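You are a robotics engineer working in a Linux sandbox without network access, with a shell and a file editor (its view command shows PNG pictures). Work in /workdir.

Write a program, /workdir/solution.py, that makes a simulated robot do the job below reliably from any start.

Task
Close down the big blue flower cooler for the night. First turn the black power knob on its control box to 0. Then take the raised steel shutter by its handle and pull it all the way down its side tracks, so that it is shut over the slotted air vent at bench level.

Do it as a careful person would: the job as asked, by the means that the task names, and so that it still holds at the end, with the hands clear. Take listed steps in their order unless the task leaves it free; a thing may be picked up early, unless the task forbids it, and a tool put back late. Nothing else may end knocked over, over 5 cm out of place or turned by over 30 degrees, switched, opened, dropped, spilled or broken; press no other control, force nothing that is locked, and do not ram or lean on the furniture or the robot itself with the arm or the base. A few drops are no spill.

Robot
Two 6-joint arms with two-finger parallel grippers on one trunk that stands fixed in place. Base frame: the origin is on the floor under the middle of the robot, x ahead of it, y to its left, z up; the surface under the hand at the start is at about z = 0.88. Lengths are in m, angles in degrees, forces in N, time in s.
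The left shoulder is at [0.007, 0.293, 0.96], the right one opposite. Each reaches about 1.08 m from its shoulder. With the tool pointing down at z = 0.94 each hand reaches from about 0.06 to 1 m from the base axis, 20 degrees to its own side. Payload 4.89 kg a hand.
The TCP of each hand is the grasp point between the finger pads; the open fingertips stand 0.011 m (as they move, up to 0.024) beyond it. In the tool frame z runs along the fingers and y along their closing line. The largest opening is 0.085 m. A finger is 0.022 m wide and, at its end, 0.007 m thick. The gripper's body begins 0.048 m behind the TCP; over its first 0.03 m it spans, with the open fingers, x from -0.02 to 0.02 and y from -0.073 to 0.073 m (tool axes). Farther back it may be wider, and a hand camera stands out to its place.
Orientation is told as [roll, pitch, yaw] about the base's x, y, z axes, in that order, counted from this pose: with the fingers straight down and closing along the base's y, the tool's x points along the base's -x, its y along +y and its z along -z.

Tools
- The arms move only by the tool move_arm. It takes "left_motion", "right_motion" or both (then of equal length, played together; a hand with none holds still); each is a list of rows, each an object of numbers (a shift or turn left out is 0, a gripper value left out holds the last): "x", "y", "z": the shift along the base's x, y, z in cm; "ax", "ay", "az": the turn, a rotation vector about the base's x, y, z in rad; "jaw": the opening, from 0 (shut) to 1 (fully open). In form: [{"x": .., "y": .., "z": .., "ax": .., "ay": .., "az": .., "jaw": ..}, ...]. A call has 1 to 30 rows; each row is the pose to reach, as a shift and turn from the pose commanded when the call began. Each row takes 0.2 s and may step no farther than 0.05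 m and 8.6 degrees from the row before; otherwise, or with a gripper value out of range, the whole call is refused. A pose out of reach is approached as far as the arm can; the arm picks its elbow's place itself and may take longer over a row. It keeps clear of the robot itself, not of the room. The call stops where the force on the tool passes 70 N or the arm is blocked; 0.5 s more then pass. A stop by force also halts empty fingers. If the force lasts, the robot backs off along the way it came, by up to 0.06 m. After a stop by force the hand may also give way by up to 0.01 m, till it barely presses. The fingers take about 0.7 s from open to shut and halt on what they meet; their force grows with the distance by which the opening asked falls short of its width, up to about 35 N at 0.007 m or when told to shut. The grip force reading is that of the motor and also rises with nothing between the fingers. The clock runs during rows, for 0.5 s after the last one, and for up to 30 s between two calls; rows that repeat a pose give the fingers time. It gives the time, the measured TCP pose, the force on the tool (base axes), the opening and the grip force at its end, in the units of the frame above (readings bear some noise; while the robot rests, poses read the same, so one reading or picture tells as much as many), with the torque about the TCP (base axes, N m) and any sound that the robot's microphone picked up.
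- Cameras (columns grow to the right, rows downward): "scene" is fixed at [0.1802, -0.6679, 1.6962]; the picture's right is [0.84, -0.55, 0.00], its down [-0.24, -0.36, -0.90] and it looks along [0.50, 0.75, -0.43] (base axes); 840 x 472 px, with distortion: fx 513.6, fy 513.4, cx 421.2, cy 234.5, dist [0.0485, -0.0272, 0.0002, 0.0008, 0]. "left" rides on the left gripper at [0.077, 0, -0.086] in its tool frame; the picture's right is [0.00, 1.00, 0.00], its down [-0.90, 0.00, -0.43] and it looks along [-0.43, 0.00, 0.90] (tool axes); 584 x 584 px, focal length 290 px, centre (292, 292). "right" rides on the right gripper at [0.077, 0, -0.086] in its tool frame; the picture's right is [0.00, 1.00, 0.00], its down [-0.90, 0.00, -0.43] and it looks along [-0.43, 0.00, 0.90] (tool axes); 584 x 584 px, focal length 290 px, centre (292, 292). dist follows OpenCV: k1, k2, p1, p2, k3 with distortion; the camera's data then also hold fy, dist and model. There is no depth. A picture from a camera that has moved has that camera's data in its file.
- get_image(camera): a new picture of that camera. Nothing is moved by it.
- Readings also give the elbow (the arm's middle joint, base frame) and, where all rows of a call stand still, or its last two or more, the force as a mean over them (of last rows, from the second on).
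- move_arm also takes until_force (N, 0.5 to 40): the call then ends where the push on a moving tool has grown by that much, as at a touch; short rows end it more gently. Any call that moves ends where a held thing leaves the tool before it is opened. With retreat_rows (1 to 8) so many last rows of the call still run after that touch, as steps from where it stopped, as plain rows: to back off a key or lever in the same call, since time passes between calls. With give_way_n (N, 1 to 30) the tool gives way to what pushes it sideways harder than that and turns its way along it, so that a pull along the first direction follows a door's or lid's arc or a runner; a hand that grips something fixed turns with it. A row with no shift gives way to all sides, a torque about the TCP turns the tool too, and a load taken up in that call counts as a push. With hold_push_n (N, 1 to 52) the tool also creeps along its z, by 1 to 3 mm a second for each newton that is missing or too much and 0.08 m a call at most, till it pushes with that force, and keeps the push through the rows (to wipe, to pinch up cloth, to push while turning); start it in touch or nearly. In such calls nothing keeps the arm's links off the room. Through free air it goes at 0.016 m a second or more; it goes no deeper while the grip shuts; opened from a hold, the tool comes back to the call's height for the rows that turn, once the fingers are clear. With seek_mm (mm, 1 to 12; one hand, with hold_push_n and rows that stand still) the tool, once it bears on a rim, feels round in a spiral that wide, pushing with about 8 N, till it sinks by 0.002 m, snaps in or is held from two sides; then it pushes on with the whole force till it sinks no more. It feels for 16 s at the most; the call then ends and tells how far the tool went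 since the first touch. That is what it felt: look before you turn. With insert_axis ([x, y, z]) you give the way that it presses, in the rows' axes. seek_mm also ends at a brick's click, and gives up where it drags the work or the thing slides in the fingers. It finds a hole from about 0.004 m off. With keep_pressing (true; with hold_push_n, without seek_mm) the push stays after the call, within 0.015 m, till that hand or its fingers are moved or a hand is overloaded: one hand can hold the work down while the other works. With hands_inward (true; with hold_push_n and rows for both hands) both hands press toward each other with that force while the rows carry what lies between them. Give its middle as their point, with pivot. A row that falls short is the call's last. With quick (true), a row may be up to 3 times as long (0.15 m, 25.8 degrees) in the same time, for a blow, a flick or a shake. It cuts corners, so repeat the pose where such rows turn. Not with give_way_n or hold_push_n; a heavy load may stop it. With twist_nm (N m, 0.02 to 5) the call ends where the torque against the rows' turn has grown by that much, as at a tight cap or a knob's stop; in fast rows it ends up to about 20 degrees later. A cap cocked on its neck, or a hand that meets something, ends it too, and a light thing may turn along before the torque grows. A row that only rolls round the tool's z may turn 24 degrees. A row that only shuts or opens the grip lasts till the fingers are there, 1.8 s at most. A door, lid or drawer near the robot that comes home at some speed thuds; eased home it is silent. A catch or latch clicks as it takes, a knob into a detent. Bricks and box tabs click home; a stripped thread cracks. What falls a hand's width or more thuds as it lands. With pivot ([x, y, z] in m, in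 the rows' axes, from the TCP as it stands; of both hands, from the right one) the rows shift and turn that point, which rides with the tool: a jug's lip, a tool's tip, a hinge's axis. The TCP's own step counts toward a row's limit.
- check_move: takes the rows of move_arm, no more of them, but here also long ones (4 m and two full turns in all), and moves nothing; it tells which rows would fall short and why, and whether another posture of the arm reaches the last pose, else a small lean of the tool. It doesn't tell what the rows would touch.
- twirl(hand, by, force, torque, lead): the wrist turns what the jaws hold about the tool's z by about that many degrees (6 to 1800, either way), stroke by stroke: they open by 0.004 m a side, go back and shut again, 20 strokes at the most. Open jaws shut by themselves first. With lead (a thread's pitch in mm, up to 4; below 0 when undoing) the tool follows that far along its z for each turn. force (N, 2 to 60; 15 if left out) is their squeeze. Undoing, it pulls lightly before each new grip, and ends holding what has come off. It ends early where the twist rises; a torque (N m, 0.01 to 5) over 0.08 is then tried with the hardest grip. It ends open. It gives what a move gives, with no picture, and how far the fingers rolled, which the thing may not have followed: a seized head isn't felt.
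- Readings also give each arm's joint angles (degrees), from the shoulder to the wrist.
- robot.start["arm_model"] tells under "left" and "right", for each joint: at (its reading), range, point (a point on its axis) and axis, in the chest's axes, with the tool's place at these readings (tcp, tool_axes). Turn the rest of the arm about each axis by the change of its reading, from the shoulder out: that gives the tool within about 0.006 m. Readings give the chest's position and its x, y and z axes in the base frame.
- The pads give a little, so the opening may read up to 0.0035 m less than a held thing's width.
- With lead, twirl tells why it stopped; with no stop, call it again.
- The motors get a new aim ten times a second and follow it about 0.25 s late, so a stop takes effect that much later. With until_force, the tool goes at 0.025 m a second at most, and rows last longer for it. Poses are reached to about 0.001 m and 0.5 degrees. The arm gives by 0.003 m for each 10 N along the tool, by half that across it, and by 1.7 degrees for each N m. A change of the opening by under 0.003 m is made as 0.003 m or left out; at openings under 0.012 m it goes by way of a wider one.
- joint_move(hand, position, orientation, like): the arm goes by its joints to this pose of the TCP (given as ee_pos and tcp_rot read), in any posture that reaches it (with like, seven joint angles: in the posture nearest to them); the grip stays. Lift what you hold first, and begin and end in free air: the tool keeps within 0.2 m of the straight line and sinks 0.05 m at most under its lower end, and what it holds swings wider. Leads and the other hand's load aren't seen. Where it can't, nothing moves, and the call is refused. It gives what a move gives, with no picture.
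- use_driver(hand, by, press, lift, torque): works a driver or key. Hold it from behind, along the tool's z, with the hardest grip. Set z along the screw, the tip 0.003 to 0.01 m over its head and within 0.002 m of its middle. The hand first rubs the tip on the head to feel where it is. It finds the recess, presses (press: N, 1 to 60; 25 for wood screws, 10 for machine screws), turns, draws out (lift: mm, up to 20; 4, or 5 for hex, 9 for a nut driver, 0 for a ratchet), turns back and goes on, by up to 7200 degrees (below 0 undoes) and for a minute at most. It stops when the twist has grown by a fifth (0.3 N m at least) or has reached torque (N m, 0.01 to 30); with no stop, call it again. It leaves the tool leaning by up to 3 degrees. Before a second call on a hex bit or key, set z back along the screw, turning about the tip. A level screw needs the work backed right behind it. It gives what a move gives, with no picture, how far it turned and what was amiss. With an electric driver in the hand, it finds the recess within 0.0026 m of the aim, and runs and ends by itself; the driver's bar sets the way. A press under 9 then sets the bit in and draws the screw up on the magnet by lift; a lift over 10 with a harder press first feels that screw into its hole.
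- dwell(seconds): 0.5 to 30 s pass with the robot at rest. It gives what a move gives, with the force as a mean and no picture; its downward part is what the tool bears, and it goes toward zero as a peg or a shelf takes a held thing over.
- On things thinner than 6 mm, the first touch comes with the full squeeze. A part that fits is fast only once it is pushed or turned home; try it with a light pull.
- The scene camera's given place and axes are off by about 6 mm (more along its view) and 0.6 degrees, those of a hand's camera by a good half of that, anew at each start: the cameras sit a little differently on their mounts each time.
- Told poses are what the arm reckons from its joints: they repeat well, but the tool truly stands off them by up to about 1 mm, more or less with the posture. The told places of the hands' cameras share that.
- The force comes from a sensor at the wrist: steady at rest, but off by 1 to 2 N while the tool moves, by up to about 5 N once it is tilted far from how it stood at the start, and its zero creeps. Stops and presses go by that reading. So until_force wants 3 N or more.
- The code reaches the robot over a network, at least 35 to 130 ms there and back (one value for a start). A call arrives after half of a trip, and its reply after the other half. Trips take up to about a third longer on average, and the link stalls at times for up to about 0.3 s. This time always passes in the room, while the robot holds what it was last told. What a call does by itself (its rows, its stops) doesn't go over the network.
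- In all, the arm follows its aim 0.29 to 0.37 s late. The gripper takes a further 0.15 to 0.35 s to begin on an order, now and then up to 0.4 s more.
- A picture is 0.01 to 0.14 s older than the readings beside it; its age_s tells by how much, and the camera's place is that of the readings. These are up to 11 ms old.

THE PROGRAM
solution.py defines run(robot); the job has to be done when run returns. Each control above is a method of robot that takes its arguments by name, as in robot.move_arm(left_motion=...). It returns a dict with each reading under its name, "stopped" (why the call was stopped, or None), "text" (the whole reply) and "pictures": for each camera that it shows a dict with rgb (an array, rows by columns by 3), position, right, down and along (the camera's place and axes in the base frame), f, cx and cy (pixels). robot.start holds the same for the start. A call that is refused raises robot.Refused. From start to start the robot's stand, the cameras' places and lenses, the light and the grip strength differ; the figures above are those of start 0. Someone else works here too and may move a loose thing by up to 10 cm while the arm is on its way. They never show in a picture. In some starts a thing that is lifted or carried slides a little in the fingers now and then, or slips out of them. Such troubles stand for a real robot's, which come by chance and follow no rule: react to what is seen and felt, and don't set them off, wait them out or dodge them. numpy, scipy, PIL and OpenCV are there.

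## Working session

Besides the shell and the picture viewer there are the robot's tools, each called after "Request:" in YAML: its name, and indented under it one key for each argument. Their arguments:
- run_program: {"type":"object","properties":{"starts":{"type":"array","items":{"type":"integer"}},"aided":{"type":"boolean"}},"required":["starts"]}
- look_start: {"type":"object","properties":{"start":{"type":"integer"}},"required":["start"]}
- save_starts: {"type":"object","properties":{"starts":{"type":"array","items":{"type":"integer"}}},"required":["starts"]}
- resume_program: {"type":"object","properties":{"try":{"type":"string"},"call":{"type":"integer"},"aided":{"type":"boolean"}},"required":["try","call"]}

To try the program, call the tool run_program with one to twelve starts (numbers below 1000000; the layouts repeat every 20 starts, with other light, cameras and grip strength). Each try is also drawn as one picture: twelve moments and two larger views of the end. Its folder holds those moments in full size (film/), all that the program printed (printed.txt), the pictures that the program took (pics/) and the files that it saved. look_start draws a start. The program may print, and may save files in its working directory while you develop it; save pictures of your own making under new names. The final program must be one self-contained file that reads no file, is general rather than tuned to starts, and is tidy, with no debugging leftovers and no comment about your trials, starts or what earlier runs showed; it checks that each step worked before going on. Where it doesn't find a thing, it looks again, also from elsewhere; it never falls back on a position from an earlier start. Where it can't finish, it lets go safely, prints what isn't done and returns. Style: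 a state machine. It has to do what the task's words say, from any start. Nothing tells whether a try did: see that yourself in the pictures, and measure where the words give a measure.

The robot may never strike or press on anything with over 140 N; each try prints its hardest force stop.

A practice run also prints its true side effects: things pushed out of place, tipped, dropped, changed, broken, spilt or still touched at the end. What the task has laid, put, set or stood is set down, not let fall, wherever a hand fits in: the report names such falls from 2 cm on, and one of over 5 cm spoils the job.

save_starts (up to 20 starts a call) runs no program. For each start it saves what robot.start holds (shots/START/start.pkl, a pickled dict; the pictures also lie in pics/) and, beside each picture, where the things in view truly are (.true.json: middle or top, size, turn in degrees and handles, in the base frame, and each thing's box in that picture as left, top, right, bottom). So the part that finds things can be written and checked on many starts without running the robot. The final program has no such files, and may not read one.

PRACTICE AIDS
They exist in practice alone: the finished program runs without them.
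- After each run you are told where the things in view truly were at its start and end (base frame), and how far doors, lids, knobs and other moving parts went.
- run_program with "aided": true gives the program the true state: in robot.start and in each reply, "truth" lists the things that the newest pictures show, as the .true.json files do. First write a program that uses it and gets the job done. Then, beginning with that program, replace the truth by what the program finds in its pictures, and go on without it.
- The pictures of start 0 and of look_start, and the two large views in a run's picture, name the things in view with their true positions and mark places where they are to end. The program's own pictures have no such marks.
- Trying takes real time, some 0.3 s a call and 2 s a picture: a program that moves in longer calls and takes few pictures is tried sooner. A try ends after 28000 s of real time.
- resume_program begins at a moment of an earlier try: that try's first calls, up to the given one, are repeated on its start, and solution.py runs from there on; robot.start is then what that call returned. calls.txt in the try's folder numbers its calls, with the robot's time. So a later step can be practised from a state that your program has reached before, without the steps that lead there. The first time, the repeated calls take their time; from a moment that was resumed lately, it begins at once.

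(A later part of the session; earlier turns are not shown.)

View /workdir/dev/z.png

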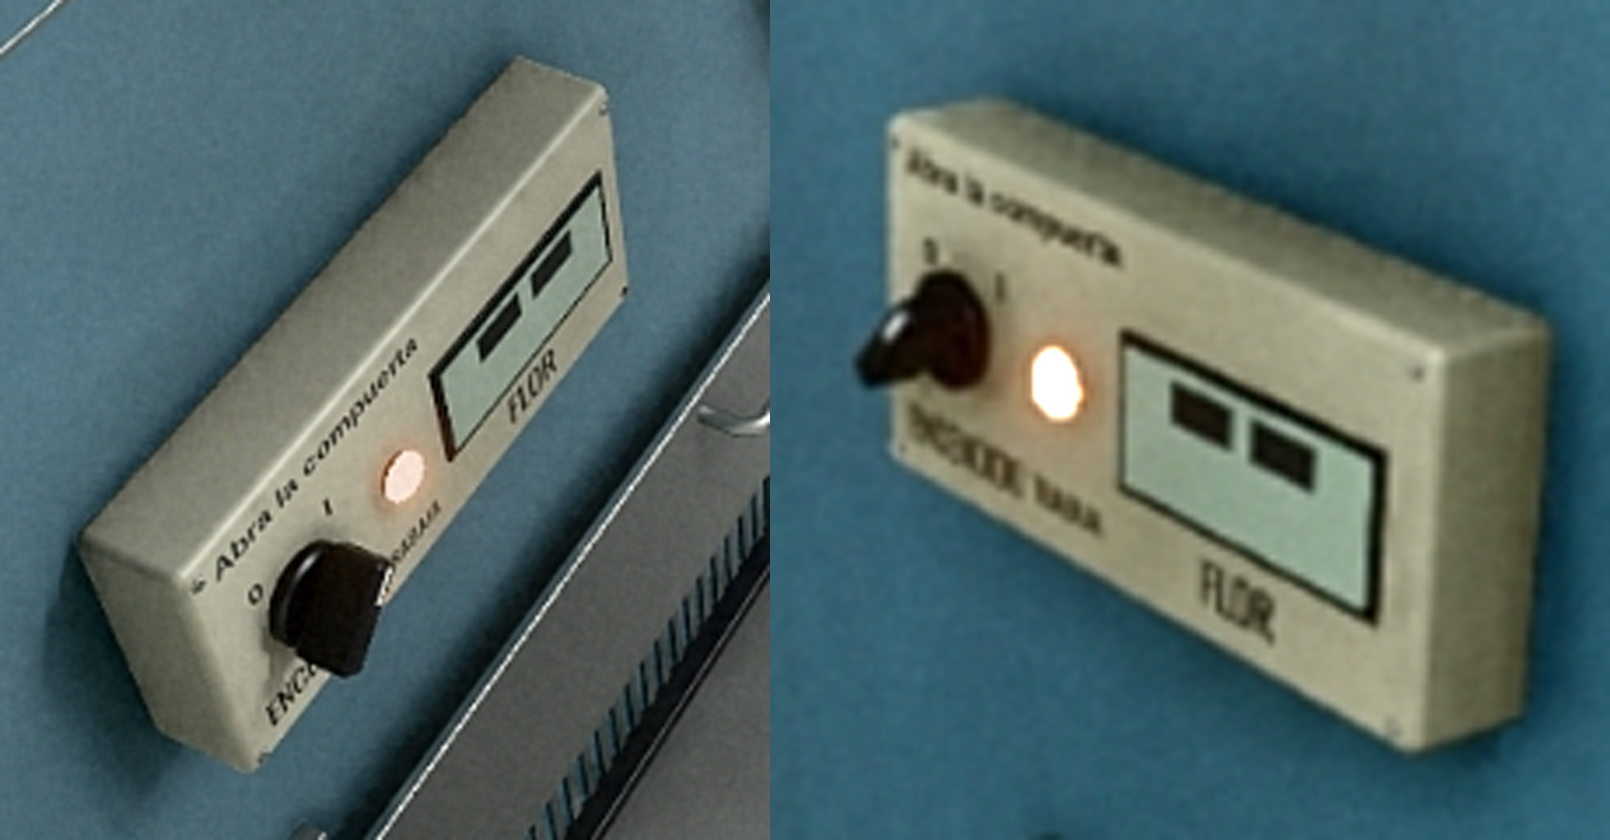

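```bash
cd /workdir; cat > dev/kin.py <<'E'
import pickle,numpy as np
from scipy.spatial.transform import Rotation as Rot
from scipy.optimize import least_squares
S=pickle.load(open('/workdir/shots/0/start.pkl','rb'))
R0=np.diag([-1.,1,-1])
def fk(h,q):
    m=S['arm_model'][h]; R=np.eye(3); t=np.zeros(3); pts=[]
    for i in range(7):
        a=np.array(m['axis'][i]); p=np.array(m['point'][i]); pts.append(R@p+t+[0,0,.96])
        r=Rot.from_rotvec(a*np.radians(q[i]-m['at'][i])).as_matrix()
        t=R@(p-r@p)+t; R=R@r
    return R@np.array(m['tcp'])+t+[0,0,.96], R@np.array(m['tool_axes']).T, np.array(pts)
def ik(h,p,R,q):
    def f(x):
        a,b,_=fk(h,x); return np.r_[a-p,0.3*Rot.from_matrix(b@R.T).as_rotvec(),1e-7*(x-q)]
    return least_squares(f,q).x
def path(h,poses):
    q=np.array(S['arm_model'][h]['at']); p,R,_=fk(h,q)
    for p2,R2 in poses:
        p2=np.array(p2); rv=Rot.from_matrix(R2@R.T).as_rotvec()
        for s in np.linspace(0,1,12): q=ik(h,p+(p2-p)*s,Rot.from_rotvec(rv*s).as_matrix()@R,q)
        p,R=p2,R2; pts=fk(h,q)[2]
        print(h,p,q.round(0),'elbow',pts[3].round(2),'w1',pts[4].round(2),'w2',pts[5].round(2))
def ori(dip,roll,yaw=0): return Rot.from_euler('z',yaw,degrees=True).as_matrix()@Rot.from_euler('y',dip-90,degrees=True).as_matrix()@R0@Rot.from_euler('z',roll,degrees=True).as_matrix()
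if __name__=='__main__':
  for y in (0.135,0.235):
    path('left',[([.48,.15,1.42],ori(35,0)),([.58,y,1.35],ori(0,0)),([.58,y,1.35],ori(0,45)),([.69,y,1.35],ori(0,45)),([.69,y,1.35],ori(0,-45))])
  for y in (-.1,-.2):
   for r in (90,-90):
    print(ori(25,r).round(2).T)
    path('right',[([.48,-.15,1.42],ori(35,0)),([.58,y,1.2],ori(25,0)),([.6,y,1.17],ori(25,r)),([.696,y,1.13],ori(25,r)),([.696,y,1.005],ori(25,r)),([.6,y,1.05],ori(25,r))])
E
python3 dev/kin.py
cat > solution.py <<'E'
import numpy as np, pickle
from scipy.spatial.transform import Rotation as Rot
R0=np.diag([-1.,1,-1])
def ori(dip,roll,yaw=0): return Rot.from_euler('z',yaw,degrees=True).as_matrix()@Rot.from_euler('y',dip-90,degrees=True).as_matrix()@R0@Rot.from_euler('z',roll,degrees=True).as_matrix()
def run(robot):
    st={'r':robot.start}
    def pose(h):
        r=st['r']; return np.array(r[h+'_ee_pos']),Rot.from_euler('xyz',r[h+'_tcp_rot'],degrees=True).as_matrix()@R0
    def go(h,p,R,jaw=None,**kw):
        p0,Ra=pose(h); d=np.array(p)-p0; rv=Rot.from_matrix(R@Ra.T).as_rotvec()
        n=int(max(np.linalg.norm(d)/.03,np.degrees(np.linalg.norm(rv))/7,1))+1
        rows=[dict(zip(('x','y','z','ax','ay','az'),map(float,np.r_[d*100*s,rv*s]))) for s in np.arange(1,n+1)/n]
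        if jaw is not None: rows[0]['jaw']=jaw
        r=robot.move_arm(**{h+'_motion':rows},**kw); st['r']=r
        print(r['text'],list(r['pictures'])); return r
    k=[0]
    def snap(h):
        r=robot.get_image(camera=h); pickle.dump((r,st['r']),open(f'snap{k[0]}_{h}.pkl','wb')); k[0]+=1; print(r.keys())
    T={t['name']:t for t in robot.start['truth']} if isinstance(robot.start['truth'],list) else print(robot.start['truth'])
    K=np.array(T['precooler power switch']['handles'][0]); H=np.array(T['precooler damper']['handles'][0])
    go('left',[.48,.17,1.42],ori(35,0)); snap('left')
    go('right',[.48,-.15,1.42],ori(35,0)); snap('right')
    go('left',K-[.12,0,0],ori(0,0)); snap('left')
    go('left',K-[.06,0,0],ori(0,45)); snap('left')
    go('left',K-[.06,0,0],ori(0,-45)); snap('left')
    go('left',K-[.07,0,-.04],ori(25,0)); snap('left')
    go('right',H+[-.12,0,.06],ori(25,0)); snap('right')
    go('right',H+[-.07,0,.033],ori(25,90)); snap('right')
    go('right',H+[-.12,0,-.05],ori(35,0)); snap('right')
E
```

```text
left [0.48 0.15 1.42] [ 28. -16.   0.  89. 125. 113.  17.] elbow [-0.05  0.47  1.37] w1 [0.29 0.29 1.48] w2 [0.23 0.18 1.48]
left [0.58  0.135 1.35 ] [ 26.   1.  -0. 109. 200. 116.   0.] elbow [0.06 0.41 1.38] w1 [0.39 0.25 1.25] w2 [0.34 0.13 1.25]
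left [0.58  0.135 1.35 ] [ 26.   1.  -0. 109. 200. 116. -45.] elbow [0.06 0.41 1.38] w1 [0.39 0.25 1.25] w2 [0.34 0.13 1.25]
left [0.69  0.135 1.35 ] [ 20.  12.  -0.  96. 199. 110. -45.] elbow [0.14 0.38 1.38] w1 [0.49 0.25 1.25] w2 [0.45 0.13 1.25]
left [0.69  0.135 1.35 ] [ 20.  12.  -0.  96. 199. 110.  45.] elbow [0.14 0.38 1.38] w1 [0.49 0.25 1.25] w2 [0.45 0.13 1.25]
left [0.48 0.15 1.42] [ 28. -16.   0.  89. 125. 113.  17.] elbow [-0.05  0.47  1.37] w1 [0.29 0.29 1.48] w2 [0.23 0.18 1.48]
left [0.58  0.235 1.35 ] [ 10.  -9.  -0. 118. 199. 100.   0.] elbow [-0.    0.42  1.38] w1 [0.36 0.36 1.25] w2 [0.34 0.23 1.25]
left [0.58  0.235 1.35 ] [ 10.  -9.  -0. 118. 199. 100. -45.] elbow [-0.    0.42  1.38] w1 [0.36 0.36 1.25] w2 [0.34 0.23 1.25]
left [0.69  0.235 1.35 ] [  7.   5.  -0. 104. 200.  97. -45.] elbow [0.1  0.41 1.38] w1 [0.46 0.36 1.25] w2 [0.45 0.23 1.25]
left [0.69  0.235 1.35 ] [  7.   5.  -0. 104. 200.  97.  45.] elbow [0.1  0.41 1.38] w1 [0.46 0.36 1.25] w2 [0.45 0.23 1.25]
[[-0.    1.   -0.  ]
 [ 0.42  0.    0.91]
 [ 0.91  0.   -0.42]]
right [ 0.48 -0.15  1.42] [ 28. -16.  -0.  89. 125. 113.  17.] elbow [-0.05 -0.47  1.37] w1 [ 0.29 -0.29  1.48] w2 [ 0.23 -0.18  1.48]
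right [ 0.58 -0.1   1.2 ] [ 29.   2.  -0. 113. 178. 116.  13.] elbow [ 0.07 -0.41  1.38] w1 [ 0.38 -0.23  1.21] w2 [ 0.32 -0.12  1.21]
right [ 0.6  -0.1   1.17] [ 28.   6.  -0. 114. 183. 115. 103.] elbow [ 0.1  -0.39  1.38] w1 [ 0.4  -0.23  1.18] w2 [ 0.34 -0.12  1.18]
right [ 0.696 -0.1    1.13 ] [ 23.  19.  -0. 105. 187. 111. 100.] elbow [ 0.18 -0.36  1.36] w1 [ 0.48 -0.23  1.14] w2 [ 0.43 -0.12  1.14]
right [ 0.696 -0.1    1.005] [ 23.  31.  -0. 110. 205. 111. 100.] elbow [ 0.26 -0.33  1.32] w1 [ 0.48 -0.23  1.02] w2 [ 0.43 -0.12  1.02]
right [ 0.6  -0.1   1.05] [ 28.  18.  -0. 122. 202. 115. 103.] elbow [ 0.17 -0.35  1.36] w1 [ 0.4  -0.23  1.06] w2 [ 0.34 -0.12  1.06]
[[-0.   -1.   -0.  ]
 [-0.42  0.   -0.91]
 [ 0.91  0.   -0.42]]
right [ 0.48 -0.15  1.42] [ 28. -16.  -0.  89. 125. 113.  17.] elbow [-0.05 -0.47  1.37] w1 [ 0.29 -0.29  1.48] w2 [ 0.23 -0.18  1.48]
right [ 0.58 -0.1   1.2 ] [ 29.   2.  -0. 113. 178. 116.  13.] elbow [ 0.07 -0.41  1.38] w1 [ 0.38 -0.23  1.21] w2 [ 0.32 -0.12  1.21]
right [ 0.6  -0.1   1.17] [ 28.   6.  -0. 114. 183. 115. -77.] elbow [ 0.1  -0.39  1.38] w1 [ 0.4  -0.23  1.18] w2 [ 0.34 -0.12  1.18]
right [ 0.696 -0.1    1.13 ] [ 23.  19.  -0. 105. 187. 111. -80.] elbow [ 0.18 -0.36  1.36] w1 [ 0.48 -0.23  1.14] w2 [ 0.44 -0.12  1.14]
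right [ 0.696 -0.1    1.005] [ 23.  31.  -0. 110. 205. 111. -80.] elbow [ 0.26 -0.33  1.32] w1 [ 0.48 -0.23  1.02] w2 [ 0.44 -0.12  1.02]
right [ 0.6  -0.1   1.05] [ 28.  18.  -0. 122. 202. 115. -77.] elbow [ 0.17 -0.35  1.36] w1 [ 0.4  -0.23  1.06] w2 [ 0.34 -0.12  1.06]
[[-0.    1.   -0.  ]
 [ 0.42  0.    0.91]
 [ 0.91  0.   -0.42]]
right [ 0.48 -0.15  1.42] [ 28. -16.  -0.  89. 125. 113.  17.] elbow [-0.05 -0.47  1.37] w1 [ 0.29 -0.29  1.48] w2 [ 0.23 -0.18  1.48]
right [ 0.58 -0.2   1.2 ] [ 15.  -7.   0. 122. 180. 104.   7.] elbow [ 0.01 -0.43  1.38] w1 [ 0.35 -0.33  1.21] w2 [ 0.32 -0.21  1.21]
right [ 0.6  -0.2   1.17] [ 14.  -2.   0. 123. 185. 103.  96.] elbow [ 0.04 -0.42  1.38] w1 [ 0.37 -0.33  1.18] w2 [ 0.34 -0.21  1.18]
right [ 0.696 -0.2    1.13 ] [ 11.  13.   0. 114. 191. 100.  95.] elbow [ 0.15 -0.39  1.37] w1 [ 0.46 -0.33  1.14] w2 [ 0.43 -0.21  1.14]
right [ 0.696 -0.2    1.005] [ 11.  26.   0. 119. 210. 100.  95.] elbow [ 0.24 -0.38  1.34] w1 [ 0.46 -0.33  1.02] w2 [ 0.43 -0.21  1.02]
right [ 0.6  -0.2   1.05] [ 14.  12.   0. 131. 207. 103.  96.] elbow [ 0.14 -0.39  1.38] w1 [ 0.37 -0.33  1.06] w2 [ 0.34 -0.21  1.06]
[[-0.   -1.   -0.  ]
 [-0.42  0.   -0.91]
 [ 0.91  0.   -0.42]]
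right [ 0.48 -0.15  1.42] [ 28. -16.  -0.  89. 125. 113.  17.] elbow [-0.05 -0.47  1.37] w1 [ 0.29 -0.29  1.48] w2 [ 0.23 -0.18  1.48]
right [ 0.58 -0.2   1.2 ] [ 15.  -7.   0. 122. 180. 104.   7.] elbow [ 0.01 -0.43  1.38] w1 [ 0.35 -0.33  1.21] w2 [ 0.32 -0.21  1.21]
right [ 0.6  -0.2   1.17] [ 14.  -2.   0. 123. 185. 103. -84.] elbow [ 0.04 -0.42  1.38] w1 [ 0.37 -0.33  1.18] w2 [ 0.34 -0.21  1.18]
right [ 0.696 -0.2    1.13 ] [ 11.  13.   0. 114. 191. 100. -85.] elbow [ 0.15 -0.39  1.37] w1 [ 0.46 -0.33  1.14] w2 [ 0.43 -0.21  1.14]
right [ 0.696 -0.2    1.005] [ 11.  26.   0. 119. 210. 100. -85.] elbow [ 0.24 -0.38  1.34] w1 [ 0.46 -0.33  1.02] w2 [ 0.43 -0.21  1.02]
right [ 0.6  -0.2   1.05] [ 14.  12.   0. 131. 207. 103. -84.] elbow [ 0.14 -0.39  1.38] w1 [ 0.37 -0.33  1.06] w2 [ 0.34 -0.21  1.06]
```

Request:
run_program:
  starts: [0]
  aided: true

```text
start 0: the program ran to its end; ended at 25 s after 18 calls; force stops 0; side effects: none; picture: runs/002_start0/film.png
truly, at the start (base frame, m): precooler power switch middle [0.697, 0.135, 1.351], turned to 90.0 degrees (shut 0.0, open 90.0); precooler damper middle [0.729, -0.2, 1.079], slid to 0.125 (shut 0.0, open 0.125)
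truly, at the end (base frame, m): precooler power switch middle [0.697, 0.135, 1.351], turned to 90.0 degrees (shut 0.0, open 90.0); precooler damper middle [0.729, -0.2, 1.079], slid to 0.125 (shut 0.0, open 0.125); precooler fan middle [0.725, -0.45, 1.38], turned to 201407.2 degrees (shut 0.0, open 360.0)
truly, parts that move: precooler power switch turns from 0 (shut) to 90 (open) degrees: 90 at the start, 90 to 90 on the way, 90 at the end; precooler damper slides from 0 (shut) to 125 (open) mm: 125 at the start, 125 to 125 on the way, 125 at the end; precooler fan turns from 0 (shut) to 360 (open) degrees: 78827 at the start, 78827 to 201407 on the way, 201407 at the end
s: 18.1
left_ee_pos: [0.6196, 0.1355, 1.3901]
left_tcp_rot: [0.1, -65.1, 0.0]
left_wrist_force: [0.3, 0.1, 0.1]
left_ft_torque: [0.04, -0.09, 0.0]
left_gripper_width: 0.0852
left_finger_force: 0.2
left_joint angles: [22.4, -1.8, 0.0, 89.2, 150.8, 110.3, 9.8]
left_elbow: [0.0452, 0.4191, 1.3849]
right_ee_pos: [0.5756, -0.2, 1.1899]
right_tcp_rot: [0.1, -64.9, -0.1]
right_wrist_force: [0.0, -0.1, -2.2]
right_ft_torque: [-0.03, -0.26, 0.07]
right_gripper_width: 0.0852
right_finger_force: 0.0
right_joint angles: [15.3, -6.5, 0.0, 123.8, 181.4, 103.8, 6.6]
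right_elbow: [0.012, -0.426, 1.3821]
right joints allow a turn about the tool's z of: [160.0, -180.0]
chest position: [0.0002, 0.0, 0.9598]
chest axes: [[1.0, 0.0, -0.0001], [0.0, 1.0, 0.0], [0.0001, 0.0, 1.0]] []
dict_keys(['stopped', 'text', 'taken', 'truth', 'pictures'])
time_s: 21.6
left_ee_pos: [0.6196, 0.1355, 1.3901]
left_tcp_rot: [0.1, -65.1, 0.0]
left_wrist_force: [0.3, 0.0, 0.4]
left_ft_torque: [0.05, -0.06, 0.01]
left_gripper_width: 0.0852
left_finger_force: 0.0
left_joint angles: [22.4, -1.8, 0.0, 89.2, 150.8, 110.3, 9.8]
left_elbow: [0.0452, 0.4191, 1.3849]
right_ee_pos: [0.6262, -0.2, 1.1628]
right_tcp_rot: [64.9, 0.2, -89.9]
right_wrist_force: [-0.1, 0.2, -2.2]
right_ft_torque: [-0.06, -0.26, 0.02]
right_gripper_width: 0.0852
right_finger_force: 0.1
right_joint angles: [13.2, 1.8, 0.0, 120.5, 186.7, 101.7, 95.8]
right_elbow: [0.071, -0.4099, 1.3849]
right joints allow a turn about the tool's z of: [80.0, -270.0]
chest position: [0.0001, 0.0, 0.9598]
chest axes: [[1.0, 0.0, 0.0], [0.0, 1.0, 0.0], [0.0, 0.0, 1.0]] []
dict_keys(['stopped', 'text', 'taken', 'truth', 'pictures'])
time_s: 25.2
left_ee_pos: [0.6196, 0.1355, 1.3901]
left_tcp_rot: [0.1, -65.1, 0.0]
left_wrist_force: [0.5, 0.0, 0.4]
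left_ft_torque: [0.06, -0.05, 0.02]
left_gripper_width: 0.0852
left_finger_force: 0.0
left_joint angles: [22.4, -1.8, 0.0, 89.2, 150.8, 110.3, 9.8]
left_elbow: [0.0452, 0.4191, 1.3849]
right_ee_pos: [0.5764, -0.2004, 1.0802]
right_tcp_rot: [-0.1, -55.2, 0.2]
right_wrist_force: [0.0, 0.2, -2.2]
right_ft_torque: [-0.06, -0.22, 0.01]
right_gripper_width: 0.0852
right_finger_force: 0.0
right_joint angles: [14.3, 0.0, 0.0, 129.2, 183.6, 101.7, 8.2]
right_elbow: [0.0582, -0.4129, 1.3852]
right joints allow a turn about the tool's z of: [160.0, -180.0]
chest position: [0.0001, 0.0, 0.9598]
chest axes: [[1.0, 0.0, 0.0], [0.0, 1.0, 0.0], [0.0, 0.0, 1.0]] []
dict_keys(['stopped', 'text', 'taken', 'truth', 'pictures'])
```

```bash
cd /workdir; ls -R runs/002_start0 | head -60; cat runs/002_start0/calls.txt | cut -c1-150; grep -v -e joint -e chest -e elbow runs/002_start0/printed.txt | grep -e left_ee -e left_tcp -e stop -e short -e time| head -30; python3 -c "
import cv2,numpy as np,glob
fs=sorted(glob.glob('runs/002_start0/pics/*.png')); print(fs)
fs=[f for f in fs if '000_' not in f]
ims=[cv2.imread(f) for f in fs]
cv2.imwrite('dev/z.png',np.vstack([np.hstack(ims[j:j+3]) for j in range(0,9,3)]))
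"
```

```text
runs/002_start0:
calls.txt
film
film.png
pics
printed.txt
snap0_left.pkl
snap1_right.pkl
snap2_left.pkl
snap3_left.pkl
snap4_left.pkl
snap5_left.pkl
snap6_right.pkl
snap7_right.pkl
snap8_right.pkl
solution.py

runs/002_start0/film:
00_0s.png
01_0s.png
02_5s.png
03_5s.png
04_13s.png
05_13s.png
06_18s.png
07_18s.png
08_25s.png
09_25s.png
10_25s.png
11_25s.png

runs/002_start0/pics:
000_left.json
000_left.png
000_right.json
000_right.png
000_scene.json
000_scene.png
002_left.json
002_left.png
004_right.json
004_right.png
007_left.json
007_left.png
009_left.json
009_left.png
012_left.json
012_left.png
014_left.json
014_left.png
017_right.json
017_right.png
019_right.json
019_right.png
022_right.json
022_right.png
1 2.4 s move_arm
2 2.5 s get_image
3 4.9 s move_arm
4 5.0 s get_image
5 7.1 s move_arm
6 7.2 s get_image
7 9.4 s move_arm
8 9.5 s get_image
9 12.9 s move_arm
10 13.0 s get_image
11 15.4 s move_arm
12 15.5 s get_image
13 18.1 s move_arm
14 18.2 s get_image
15 21.6 s move_arm
16 21.8 s get_image
17 25.2 s move_arm
18 25.3 s get_image
time_s: 2.4
left_ee_pos: [0.48, 0.1702, 1.42]
left_tcp_rot: [-0.2, -54.8, 0.0]
dict_keys(['stopped', 'text', 'taken', 'truth', 'pictures'])
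time_s: 4.9
left_ee_pos: [0.4801, 0.1702, 1.4198]
left_tcp_rot: [-0.2, -54.9, 0.0]
dict_keys(['stopped', 'text', 'taken', 'truth', 'pictures'])
time_s: 7.1
left_ee_pos: [0.5701, 0.1347, 1.351]
left_tcp_rot: [-69.9, -89.9, 70.3]
dict_keys(['stopped', 'text', 'taken', 'truth', 'pictures'])
time_s: 9.4
left_ee_pos: [0.6305, 0.1347, 1.3514]
left_tcp_rot: [89.7, -44.8, -90.0]
dict_keys(['stopped', 'text', 'taken', 'truth', 'pictures'])
time_s: 12.9
left_ee_pos: [0.6296, 0.1351, 1.3512]
left_tcp_rot: [-90.2, -44.9, 90.1]
dict_keys(['stopped', 'text', 'taken', 'truth', 'pictures'])
time_s: 15.4
left_ee_pos: [0.6195, 0.1355, 1.3902]
left_tcp_rot: [0.2, -65.1, -0.1]
dict_keys(['stopped', 'text', 'taken', 'truth', 'pictures'])
time_s: 18.1
left_ee_pos: [0.6196, 0.1355, 1.3901]
left_tcp_rot: [0.1, -65.1, 0.0]
dict_keys(['stopped', 'text', 'taken', 'truth', 'pictures'])
time_s: 21.6
left_ee_pos: [0.6196, 0.1355, 1.3901]
['runs/002_start0/pics/000_left.png', 'runs/002_start0/pics/000_right.png', 'runs/002_start0/pics/000_scene.png', 'runs/002_start0/pics/002_left.png', 'runs/002_start0/pics/004_right.png', 'runs/002_start0/pics/007_left.png', 'runs/002_start0/pics/009_left.png', 'runs/002_start0/pics/012_left.png', 'runs/002_start0/pics/014_left.png', 'runs/002_start0/pics/017_right.png', 'runs/002_start0/pics/019_right.png', 'runs/002_start0/pics/022_right.png']
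```

View /workdir/dev/z.png

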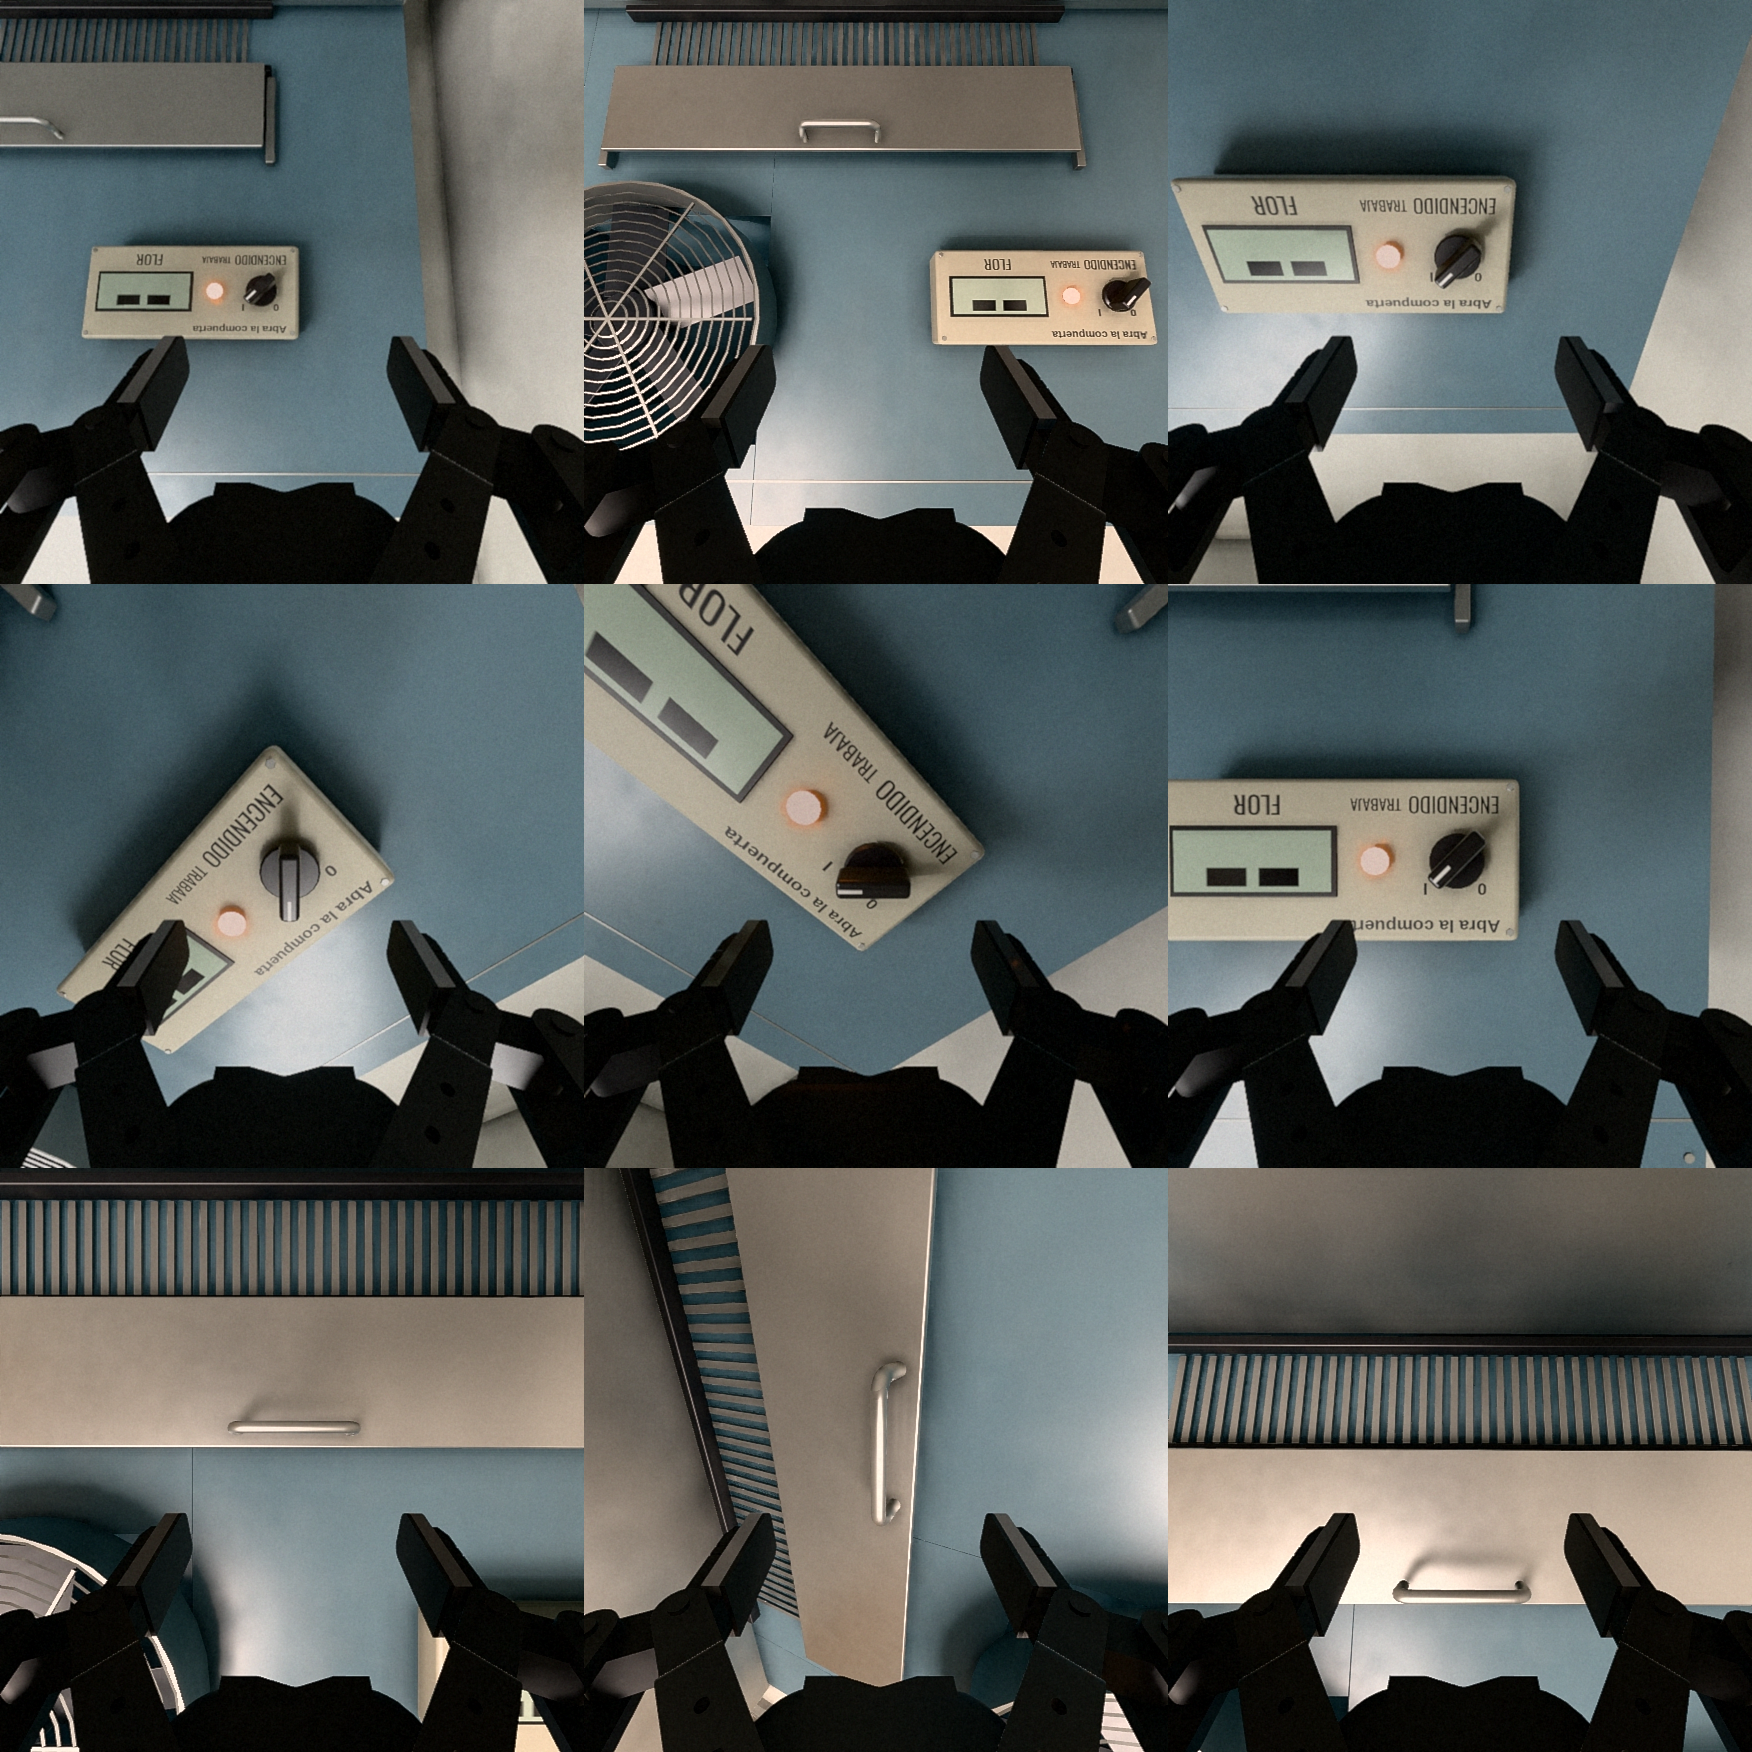

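```bash
cd /workdir; cat > dev/ba0.py <<'E'
import pickle,numpy as np,cv2
from scipy.spatial.transform import Rotation as Rot
from scipy.optimize import least_squares
d='runs/002_start0/'
V=[list(pickle.load(open(d+f'snap{k}_left.pkl','rb'))[0]['pictures'].values())[0] for k in (0,2,3,4,5)]
print({k:v for k,v in V[0].items() if k!='rgb'})
def cam(v,m=np.zeros(6)):
    A=np.c_[v['right'],v['down'],v['along']]; A=Rot.from_matrix(A).as_matrix()
    return v['position']+A@m[:3], A@Rot.from_rotvec(m[3:]).as_matrix()
def proj(v,P,m=np.zeros(6)):
    c,A=cam(v,m); q=(P-c)@A
    return q[...,:2]/q[...,2:]*v['f']+[v['cx'],v['cy']]
s=.0005
def grid(x,y0,z0,w,h):
    u,vv=np.meshgrid(np.arange(w),np.arange(h)); return np.dstack([np.full(u.shape,x),y0-u*s,z0-vv*s])
G=grid(.71,.2,1.43,640,320)
ims=[cv2.remap(v['rgb'],(proj(v,G)-.5).astype('f4'),None,cv2.INTER_CUBIC) for v in V]
sift=cv2.SIFT_create(contrastThreshold=.02)
F=[sift.detectAndCompute(cv2.cvtColor(i,cv2.COLOR_RGB2GRAY),None) for i in ims]
ref=4; obs=[]
for j in range(len(V)):
    if j==ref: continue
    n=0
    for a,b in cv2.BFMatcher().knnMatch(F[ref][1],F[j][1],k=2):
        p,q=np.array(F[ref][0][a.queryIdx].pt),np.array(F[j][0][a.trainIdx].pt)
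        if a.distance<.75*b.distance and np.linalg.norm(p-q)<30:
            w=lambda p:np.array([.71,.2-p[0]*s,1.43-p[1]*s])
            obs.append((j,proj(V[ref],w(p)),proj(V[j],w(q)))); n+=1
    print(j,n)
J=np.array([o[0] for o in obs]);A_=np.array([o[1] for o in obs]);B_=np.array([o[2] for o in obs])
def res(x):
    m=x[:6]; c,A=cam(V[ref],m); r=np.c_[(A_-292)/V[ref]['f'],np.ones(len(A_))]@A.T
    n=np.array([np.cos(x[7]),np.sin(x[7]),0]); P=c+r*((np.array([x[6],.135,1.35])-c)@n/(r@n))[:,None]
    e=np.zeros_like(B_)
    for j in set(J): e[J==j]=proj(V[j],P[J==j],m)-B_[J==j]
    return np.r_[e.ravel()/.5,m[:3]/.004,m[3:]/.007]
o=least_squares(res,np.r_[np.zeros(6),.71,0],loss='soft_l1',x_scale=.01)
print(o.x[:3]*1000,np.degrees(o.x[3:6]),o.x[6],np.degrees(o.x[7]),np.median(abs(o.fun))*.5)
print(np.sqrt(np.diag(np.linalg.inv(o.jac.T@o.jac)))*1000)
G=grid(o.x[6],.2,1.43,640,320)
ims=[cv2.remap(v['rgb'],(proj(v,G,o.x[:6])-.5).astype('f4'),None,cv2.INTER_CUBIC) for v in V]
for i in ims: cv2.drawMarker(i,(int((.2-.135)/s),int((1.43-1.351)/s)),(255,0,0),0,10)
cv2.imwrite('dev/z.png',np.vstack([np.hstack(ims[:2]),np.hstack(ims[2:4]),np.hstack([ims[4],np.mean(ims,0).astype('u1')])])[:,:,::-1])
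E
python3 dev/ba0.py
```

```text
{'position': array([0.3651, 0.1707, 1.4062]), 'right': array([ 0.0034,  1.    , -0.0019]), 'down': array([0.1655, 0.0013, 0.9862]), 'along': array([ 0.9862, -0.0036, -0.1655]), 'f': 290.2, 'cx': 292.0, 'cy': 292.0, 'age_s': 0.029}
0 44
1 149
2 169
3 201
[ 1.89815308  1.65540498 -3.17050515] [-0.12157277 -0.00231571 -0.01683637] 0.709369668442783 -0.09889949428006806 0.18060147319850728
[0.09961604 0.11206922 0.31992551 0.51685866 0.47331904 1.02022116
 0.05589652 0.90494906]
```

View /workdir/dev/z.png

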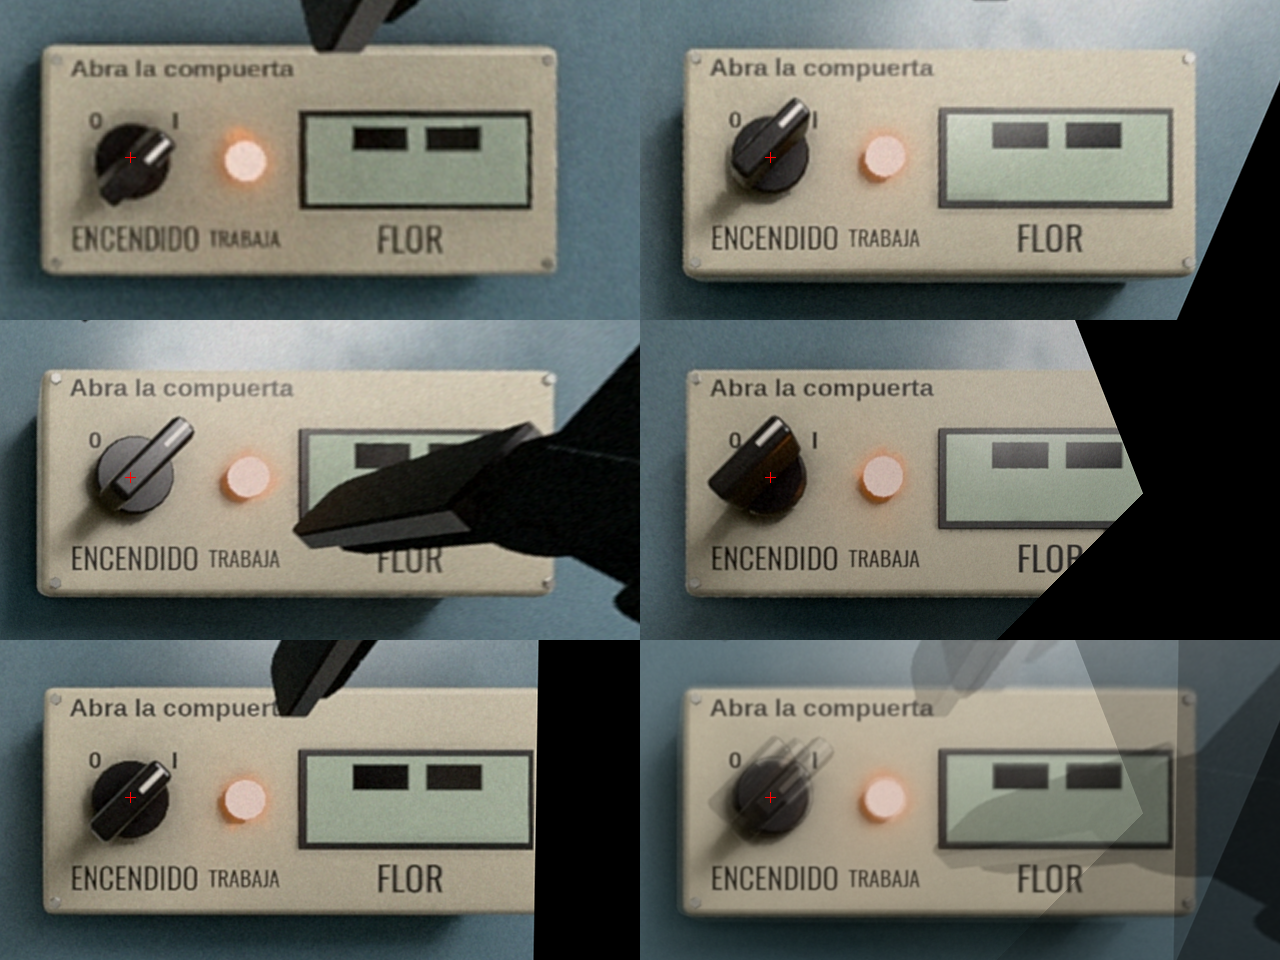

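```bash
cd /workdir; cat > solution.py <<'E'
import numpy as np, pickle
from scipy.spatial.transform import Rotation as Rot
R0=np.diag([-1.,1,-1])
def ori(dip,roll,yaw=0): return Rot.from_euler('z',yaw,degrees=True).as_matrix()@Rot.from_euler('y',dip-90,degrees=True).as_matrix()@R0@Rot.from_euler('z',roll,degrees=True).as_matrix()
def run(robot):
    st={'r':robot.start}
    def pose(h):
        r=st['r']; return np.array(r[h+'_ee_pos']),Rot.from_euler('xyz',r[h+'_tcp_rot'],degrees=True).as_matrix()@R0
    def mv(h,rows,tag='',**kw):
        r=robot.move_arm(**{h+'_motion':rows},**kw); st['r']=r
        print(tag,r['time_s'],r[h+'_ee_pos'],r[h+'_tcp_rot'],'F',r[h+'_wrist_force'],'T',r[h+'_ft_torque'],r[h+'_gripper_width'],r[h+'_finger_force'],r['stopped'],[(t['name'][10:13],t['now']) for t in r.get('truth',[]) if 'fan' not in t['name']],{k:v for k,v in r.items() if not k.startswith(('left','right','chest','text','truth','time','stopped','pictures'))}); return r
    def go(h,p,R,jaw=None,step=.03,**kw):
        p0,Ra=pose(h); d=np.array(p)-p0; rv=Rot.from_matrix(R@Ra.T).as_rotvec()
        n=int(max(np.linalg.norm(d)/step,np.degrees(np.linalg.norm(rv))/7,1))+1
        rows=[dict(zip(('x','y','z','ax','ay','az'),map(float,np.r_[d*100*s,rv*s]))) for s in np.arange(1,n+1)/n]
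        if jaw is not None: rows[0]['jaw']=jaw
        return mv(h,rows+rows[-1:],'go',**kw)
    k=[0]
    def snap(h):
        r=robot.get_image(camera=h); pickle.dump((r,st['r']),open(f'snap{k[0]}_{h}.pkl','wb')); k[0]+=1
        print('truth',[(t['name'][10:13],t['now']) for t in r.get('truth',[])])
    T={t['name']:t for t in robot.start['truth']}
    K=np.array(T['precooler power switch']['pivot']); H=np.array(T['precooler damper']['handles'][0])
    go('left',[.48,.17,1.42],ori(35,0))
    go('left',K-[.08,0,0],ori(0,45),jaw=.4)
    go('left',K-[.034,0,0],ori(0,45),step=.01,until_force=6)
    mv('left',[{'jaw':0}],'shut'); snap('left')
    for i in range(16):
        r=mv('left',[{'ax':-np.radians(3)},{'ax':-np.radians(6)}],'turn',twist_nm=.8)
        if r['stopped']: break
    print(r['text'])
    snap('left')
    mv('left',[{'jaw':.4}],'open')
    go('left',K-[.08,0,0],pose('left')[1],step=.01)
    go('left',K+[-.07,0,.04]-[.02,0,0],ori(25,0),jaw=1); snap('left')
    go('left',[.45,.2,1.42],ori(35,0))
    go('right',[.48,-.15,1.42],ori(35,0))
    R=ori(25,90)
    go('right',H-R[:,2]*.08,R,jaw=.4); snap('right')
    go('right',H-R[:,2]*.010,R,step=.01,until_force=6)
    mv('right',[{'jaw':0}],'shut'); snap('right')
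    for i in range(10):
        r=mv('right',[{'z':-.5},{'z':-1}],'pull',until_force=30)
    for i in range(8):
        r=mv('right',[{'z':-.2},{'z':-.4}],'pull',until_force=15)
        if r['stopped']: break
    print(r['text'])
    mv('right',[{'jaw':.4}],'open')
    go('right',pose('right')[0]-R[:,2]*.08,R,step=.01); snap('right')
    go('right',H+[-.14,0,-.02],ori(35,0),jaw=1); snap('right')
    go('right',[.48,-.15,1.42],ori(35,0)); snap('right')
E
```

```text
(no output)
```

Request:
run_program:
  starts: [1]
  aided: true

```text
start 1: the program ran to its end; ended at 79 s after 58 calls; force stops 0; side effects: none; picture: runs/003_start1/film.png
truly, at the start (base frame, m): precooler power switch middle [0.697, 0.235, 1.351], turned to 90.0 degrees (shut 0.0, open 90.0); precooler damper middle [0.729, -0.1, 1.079], slid to 0.125 (shut 0.0, open 0.125); precooler fan middle [0.725, -0.35, 1.38], turned to 49186.9 degrees (shut 0.0, open 360.0)
truly, at the end (base frame, m): precooler power switch middle [0.697, 0.235, 1.351], turned to -0.0 degrees (shut 0.0, open 90.0); precooler damper middle [0.729, -0.1, 0.954], slid to -0.0 (shut 0.0, open 0.125); precooler fan middle [0.725, -0.35, 1.38], turned to 149913.6 degrees (shut 0.0, open 360.0)
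truly, parts that move: precooler power switch turns from 0 (shut) to 90 (open) degrees: 90 at the start, -0 to 90 on the way, -0 at the end; precooler damper slides from 0 (shut) to 125 (open) mm: 125 at the start, -0 to 125 on the way, -0 at the end; precooler fan turns from 0 (shut) to 360 (open) degrees: 49186.9 at the start, 49186.9 to 149914 on the way, 149914 at the end
.7, 3.5] T [0.05, 0.2, 0.39] 0.0096 32.2 None [('pow', -0.0), ('dam', 0.0178)] {}
pull 62.1 [0.6874, -0.1005, 1.0236] [65.2, 0.0, -89.8] F [3.6, -0.1, 3.6] T [-0.13, 0.12, -0.16] 0.0096 31.3 None [('pow', -0.0), ('dam', 0.0136)] {}
pull 63.2 [0.6873, -0.1006, 1.0187] [65.2, 0.0, -89.8] F [6.1, -0.3, 3.9] T [-0.13, 0.18, -0.15] 0.0096 31.5 None [('pow', -0.0), ('dam', 0.0087)] {}
pull 64.3 [0.6872, -0.1006, 1.0154] [65.3, 0.0, -89.8] F [6.3, -1.1, 4.0] T [-0.13, 0.21, -0.16] 0.0096 32.1 None [('pow', -0.0), ('dam', 0.0053)] {}
pull 65.4 [0.6872, -0.1006, 1.0115] [65.3, 0.0, -89.8] F [6.3, -0.5, 3.2] T [-0.13, 0.1, -0.1] 0.0096 31.4 None [('pow', -0.0), ('dam', 0.0013)] {}
pull 66.5 [0.6874, -0.1004, 1.0099] [65.4, 0.1, -89.8] F [7.0, -0.6, 9.2] T [-0.14, 0.25, -0.01] 0.0096 32.1 None [('pow', -0.0), ('dam', -0.0)] {}
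pull 67.6 [0.6874, -0.1004, 1.0098] [65.9, 0.1, -89.7] F [7.8, -1.2, 17.0] T [-0.14, 0.12, 0.07] 0.0096 32.0 None [('pow', -0.0), ('dam', -0.0)] {}
time_s: 67.6
left_ee_pos: [0.4498, 0.2, 1.4196]
left_tcp_rot: [0.2, -54.7, -0.4]
left_wrist_force: [1.9, -0.1, -3.5]
left_ft_torque: [0.08, -0.24, -0.01]
left_gripper_width: 0.0851
left_finger_force: 0.1
left_joint angles: [21.5, -23.7, 0.0, 94.3, 123.4, 107.3, 12.5]
left_elbow: [-0.101, 0.476, 1.3489]
right_ee_pos: [0.6874, -0.1004, 1.0098]
right_tcp_rot: [65.9, 0.1, -89.7]
right_wrist_force: [7.8, -1.2, 17.0]
right_ft_torque: [-0.14, 0.12, 0.07]
right_gripper_width: 0.0096
right_finger_force: 32.0
right_joint angles: [23.0, 30.1, 0.0, 111.8, 206.0, 110.6, 99.9]
right_elbow: [0.2542, -0.33, 1.3281]
right joints allow a turn about the tool's z of: [70.0, -270.0]
chest position: [-0.0003, 0.0, 0.9601]
chest axes: [[1.0, 0.0, 0.0002], [0.0, 1.0, 0.0], [-0.0002, 0.0, 1.0]]
open 69.5 [0.6874, -0.1005, 1.0098] [65.9, 0.1, -89.7] F [3.1, 0.0, 0.0] T [0.07, 0.2, -0.05] 0.0346 0.0 None [('pow', -0.0), ('dam', -0.0)] {}
go 72.0 [0.6143, -0.1003, 1.0358] [64.5, 0.2, -90.5] F [4.1, -0.3, -0.9] T [0.12, 0.16, -0.04] 0.0346 0.0 None [('pow', -0.0), ('dam', -0.0)] {}
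truth [('pow', -0.0), ('dam', -0.0), ('fan', 149913.6)]
go 75.7 [0.5561, -0.1002, 1.1102] [-0.5, -54.9, 0.3] F [2.8, 0.2, -1.1] T [0.05, 0.13, -0.11] 0.0851 0.1 None [('pow', -0.0), ('dam', -0.0)] {}
truth [('pow', -0.0), ('dam', -0.0), ('fan', 149913.6)]
go 78.9 [0.48, -0.1495, 1.4196] [-0.4, -54.9, 0.2] F [2.7, 0.0, -0.6] T [0.07, 0.17, -0.08] 0.0851 0.1 None [('pow', -0.0), ('dam', -0.0)] {}
truth [('pow', -0.0), ('dam', -0.0), ('fan', 149913.6)]
```

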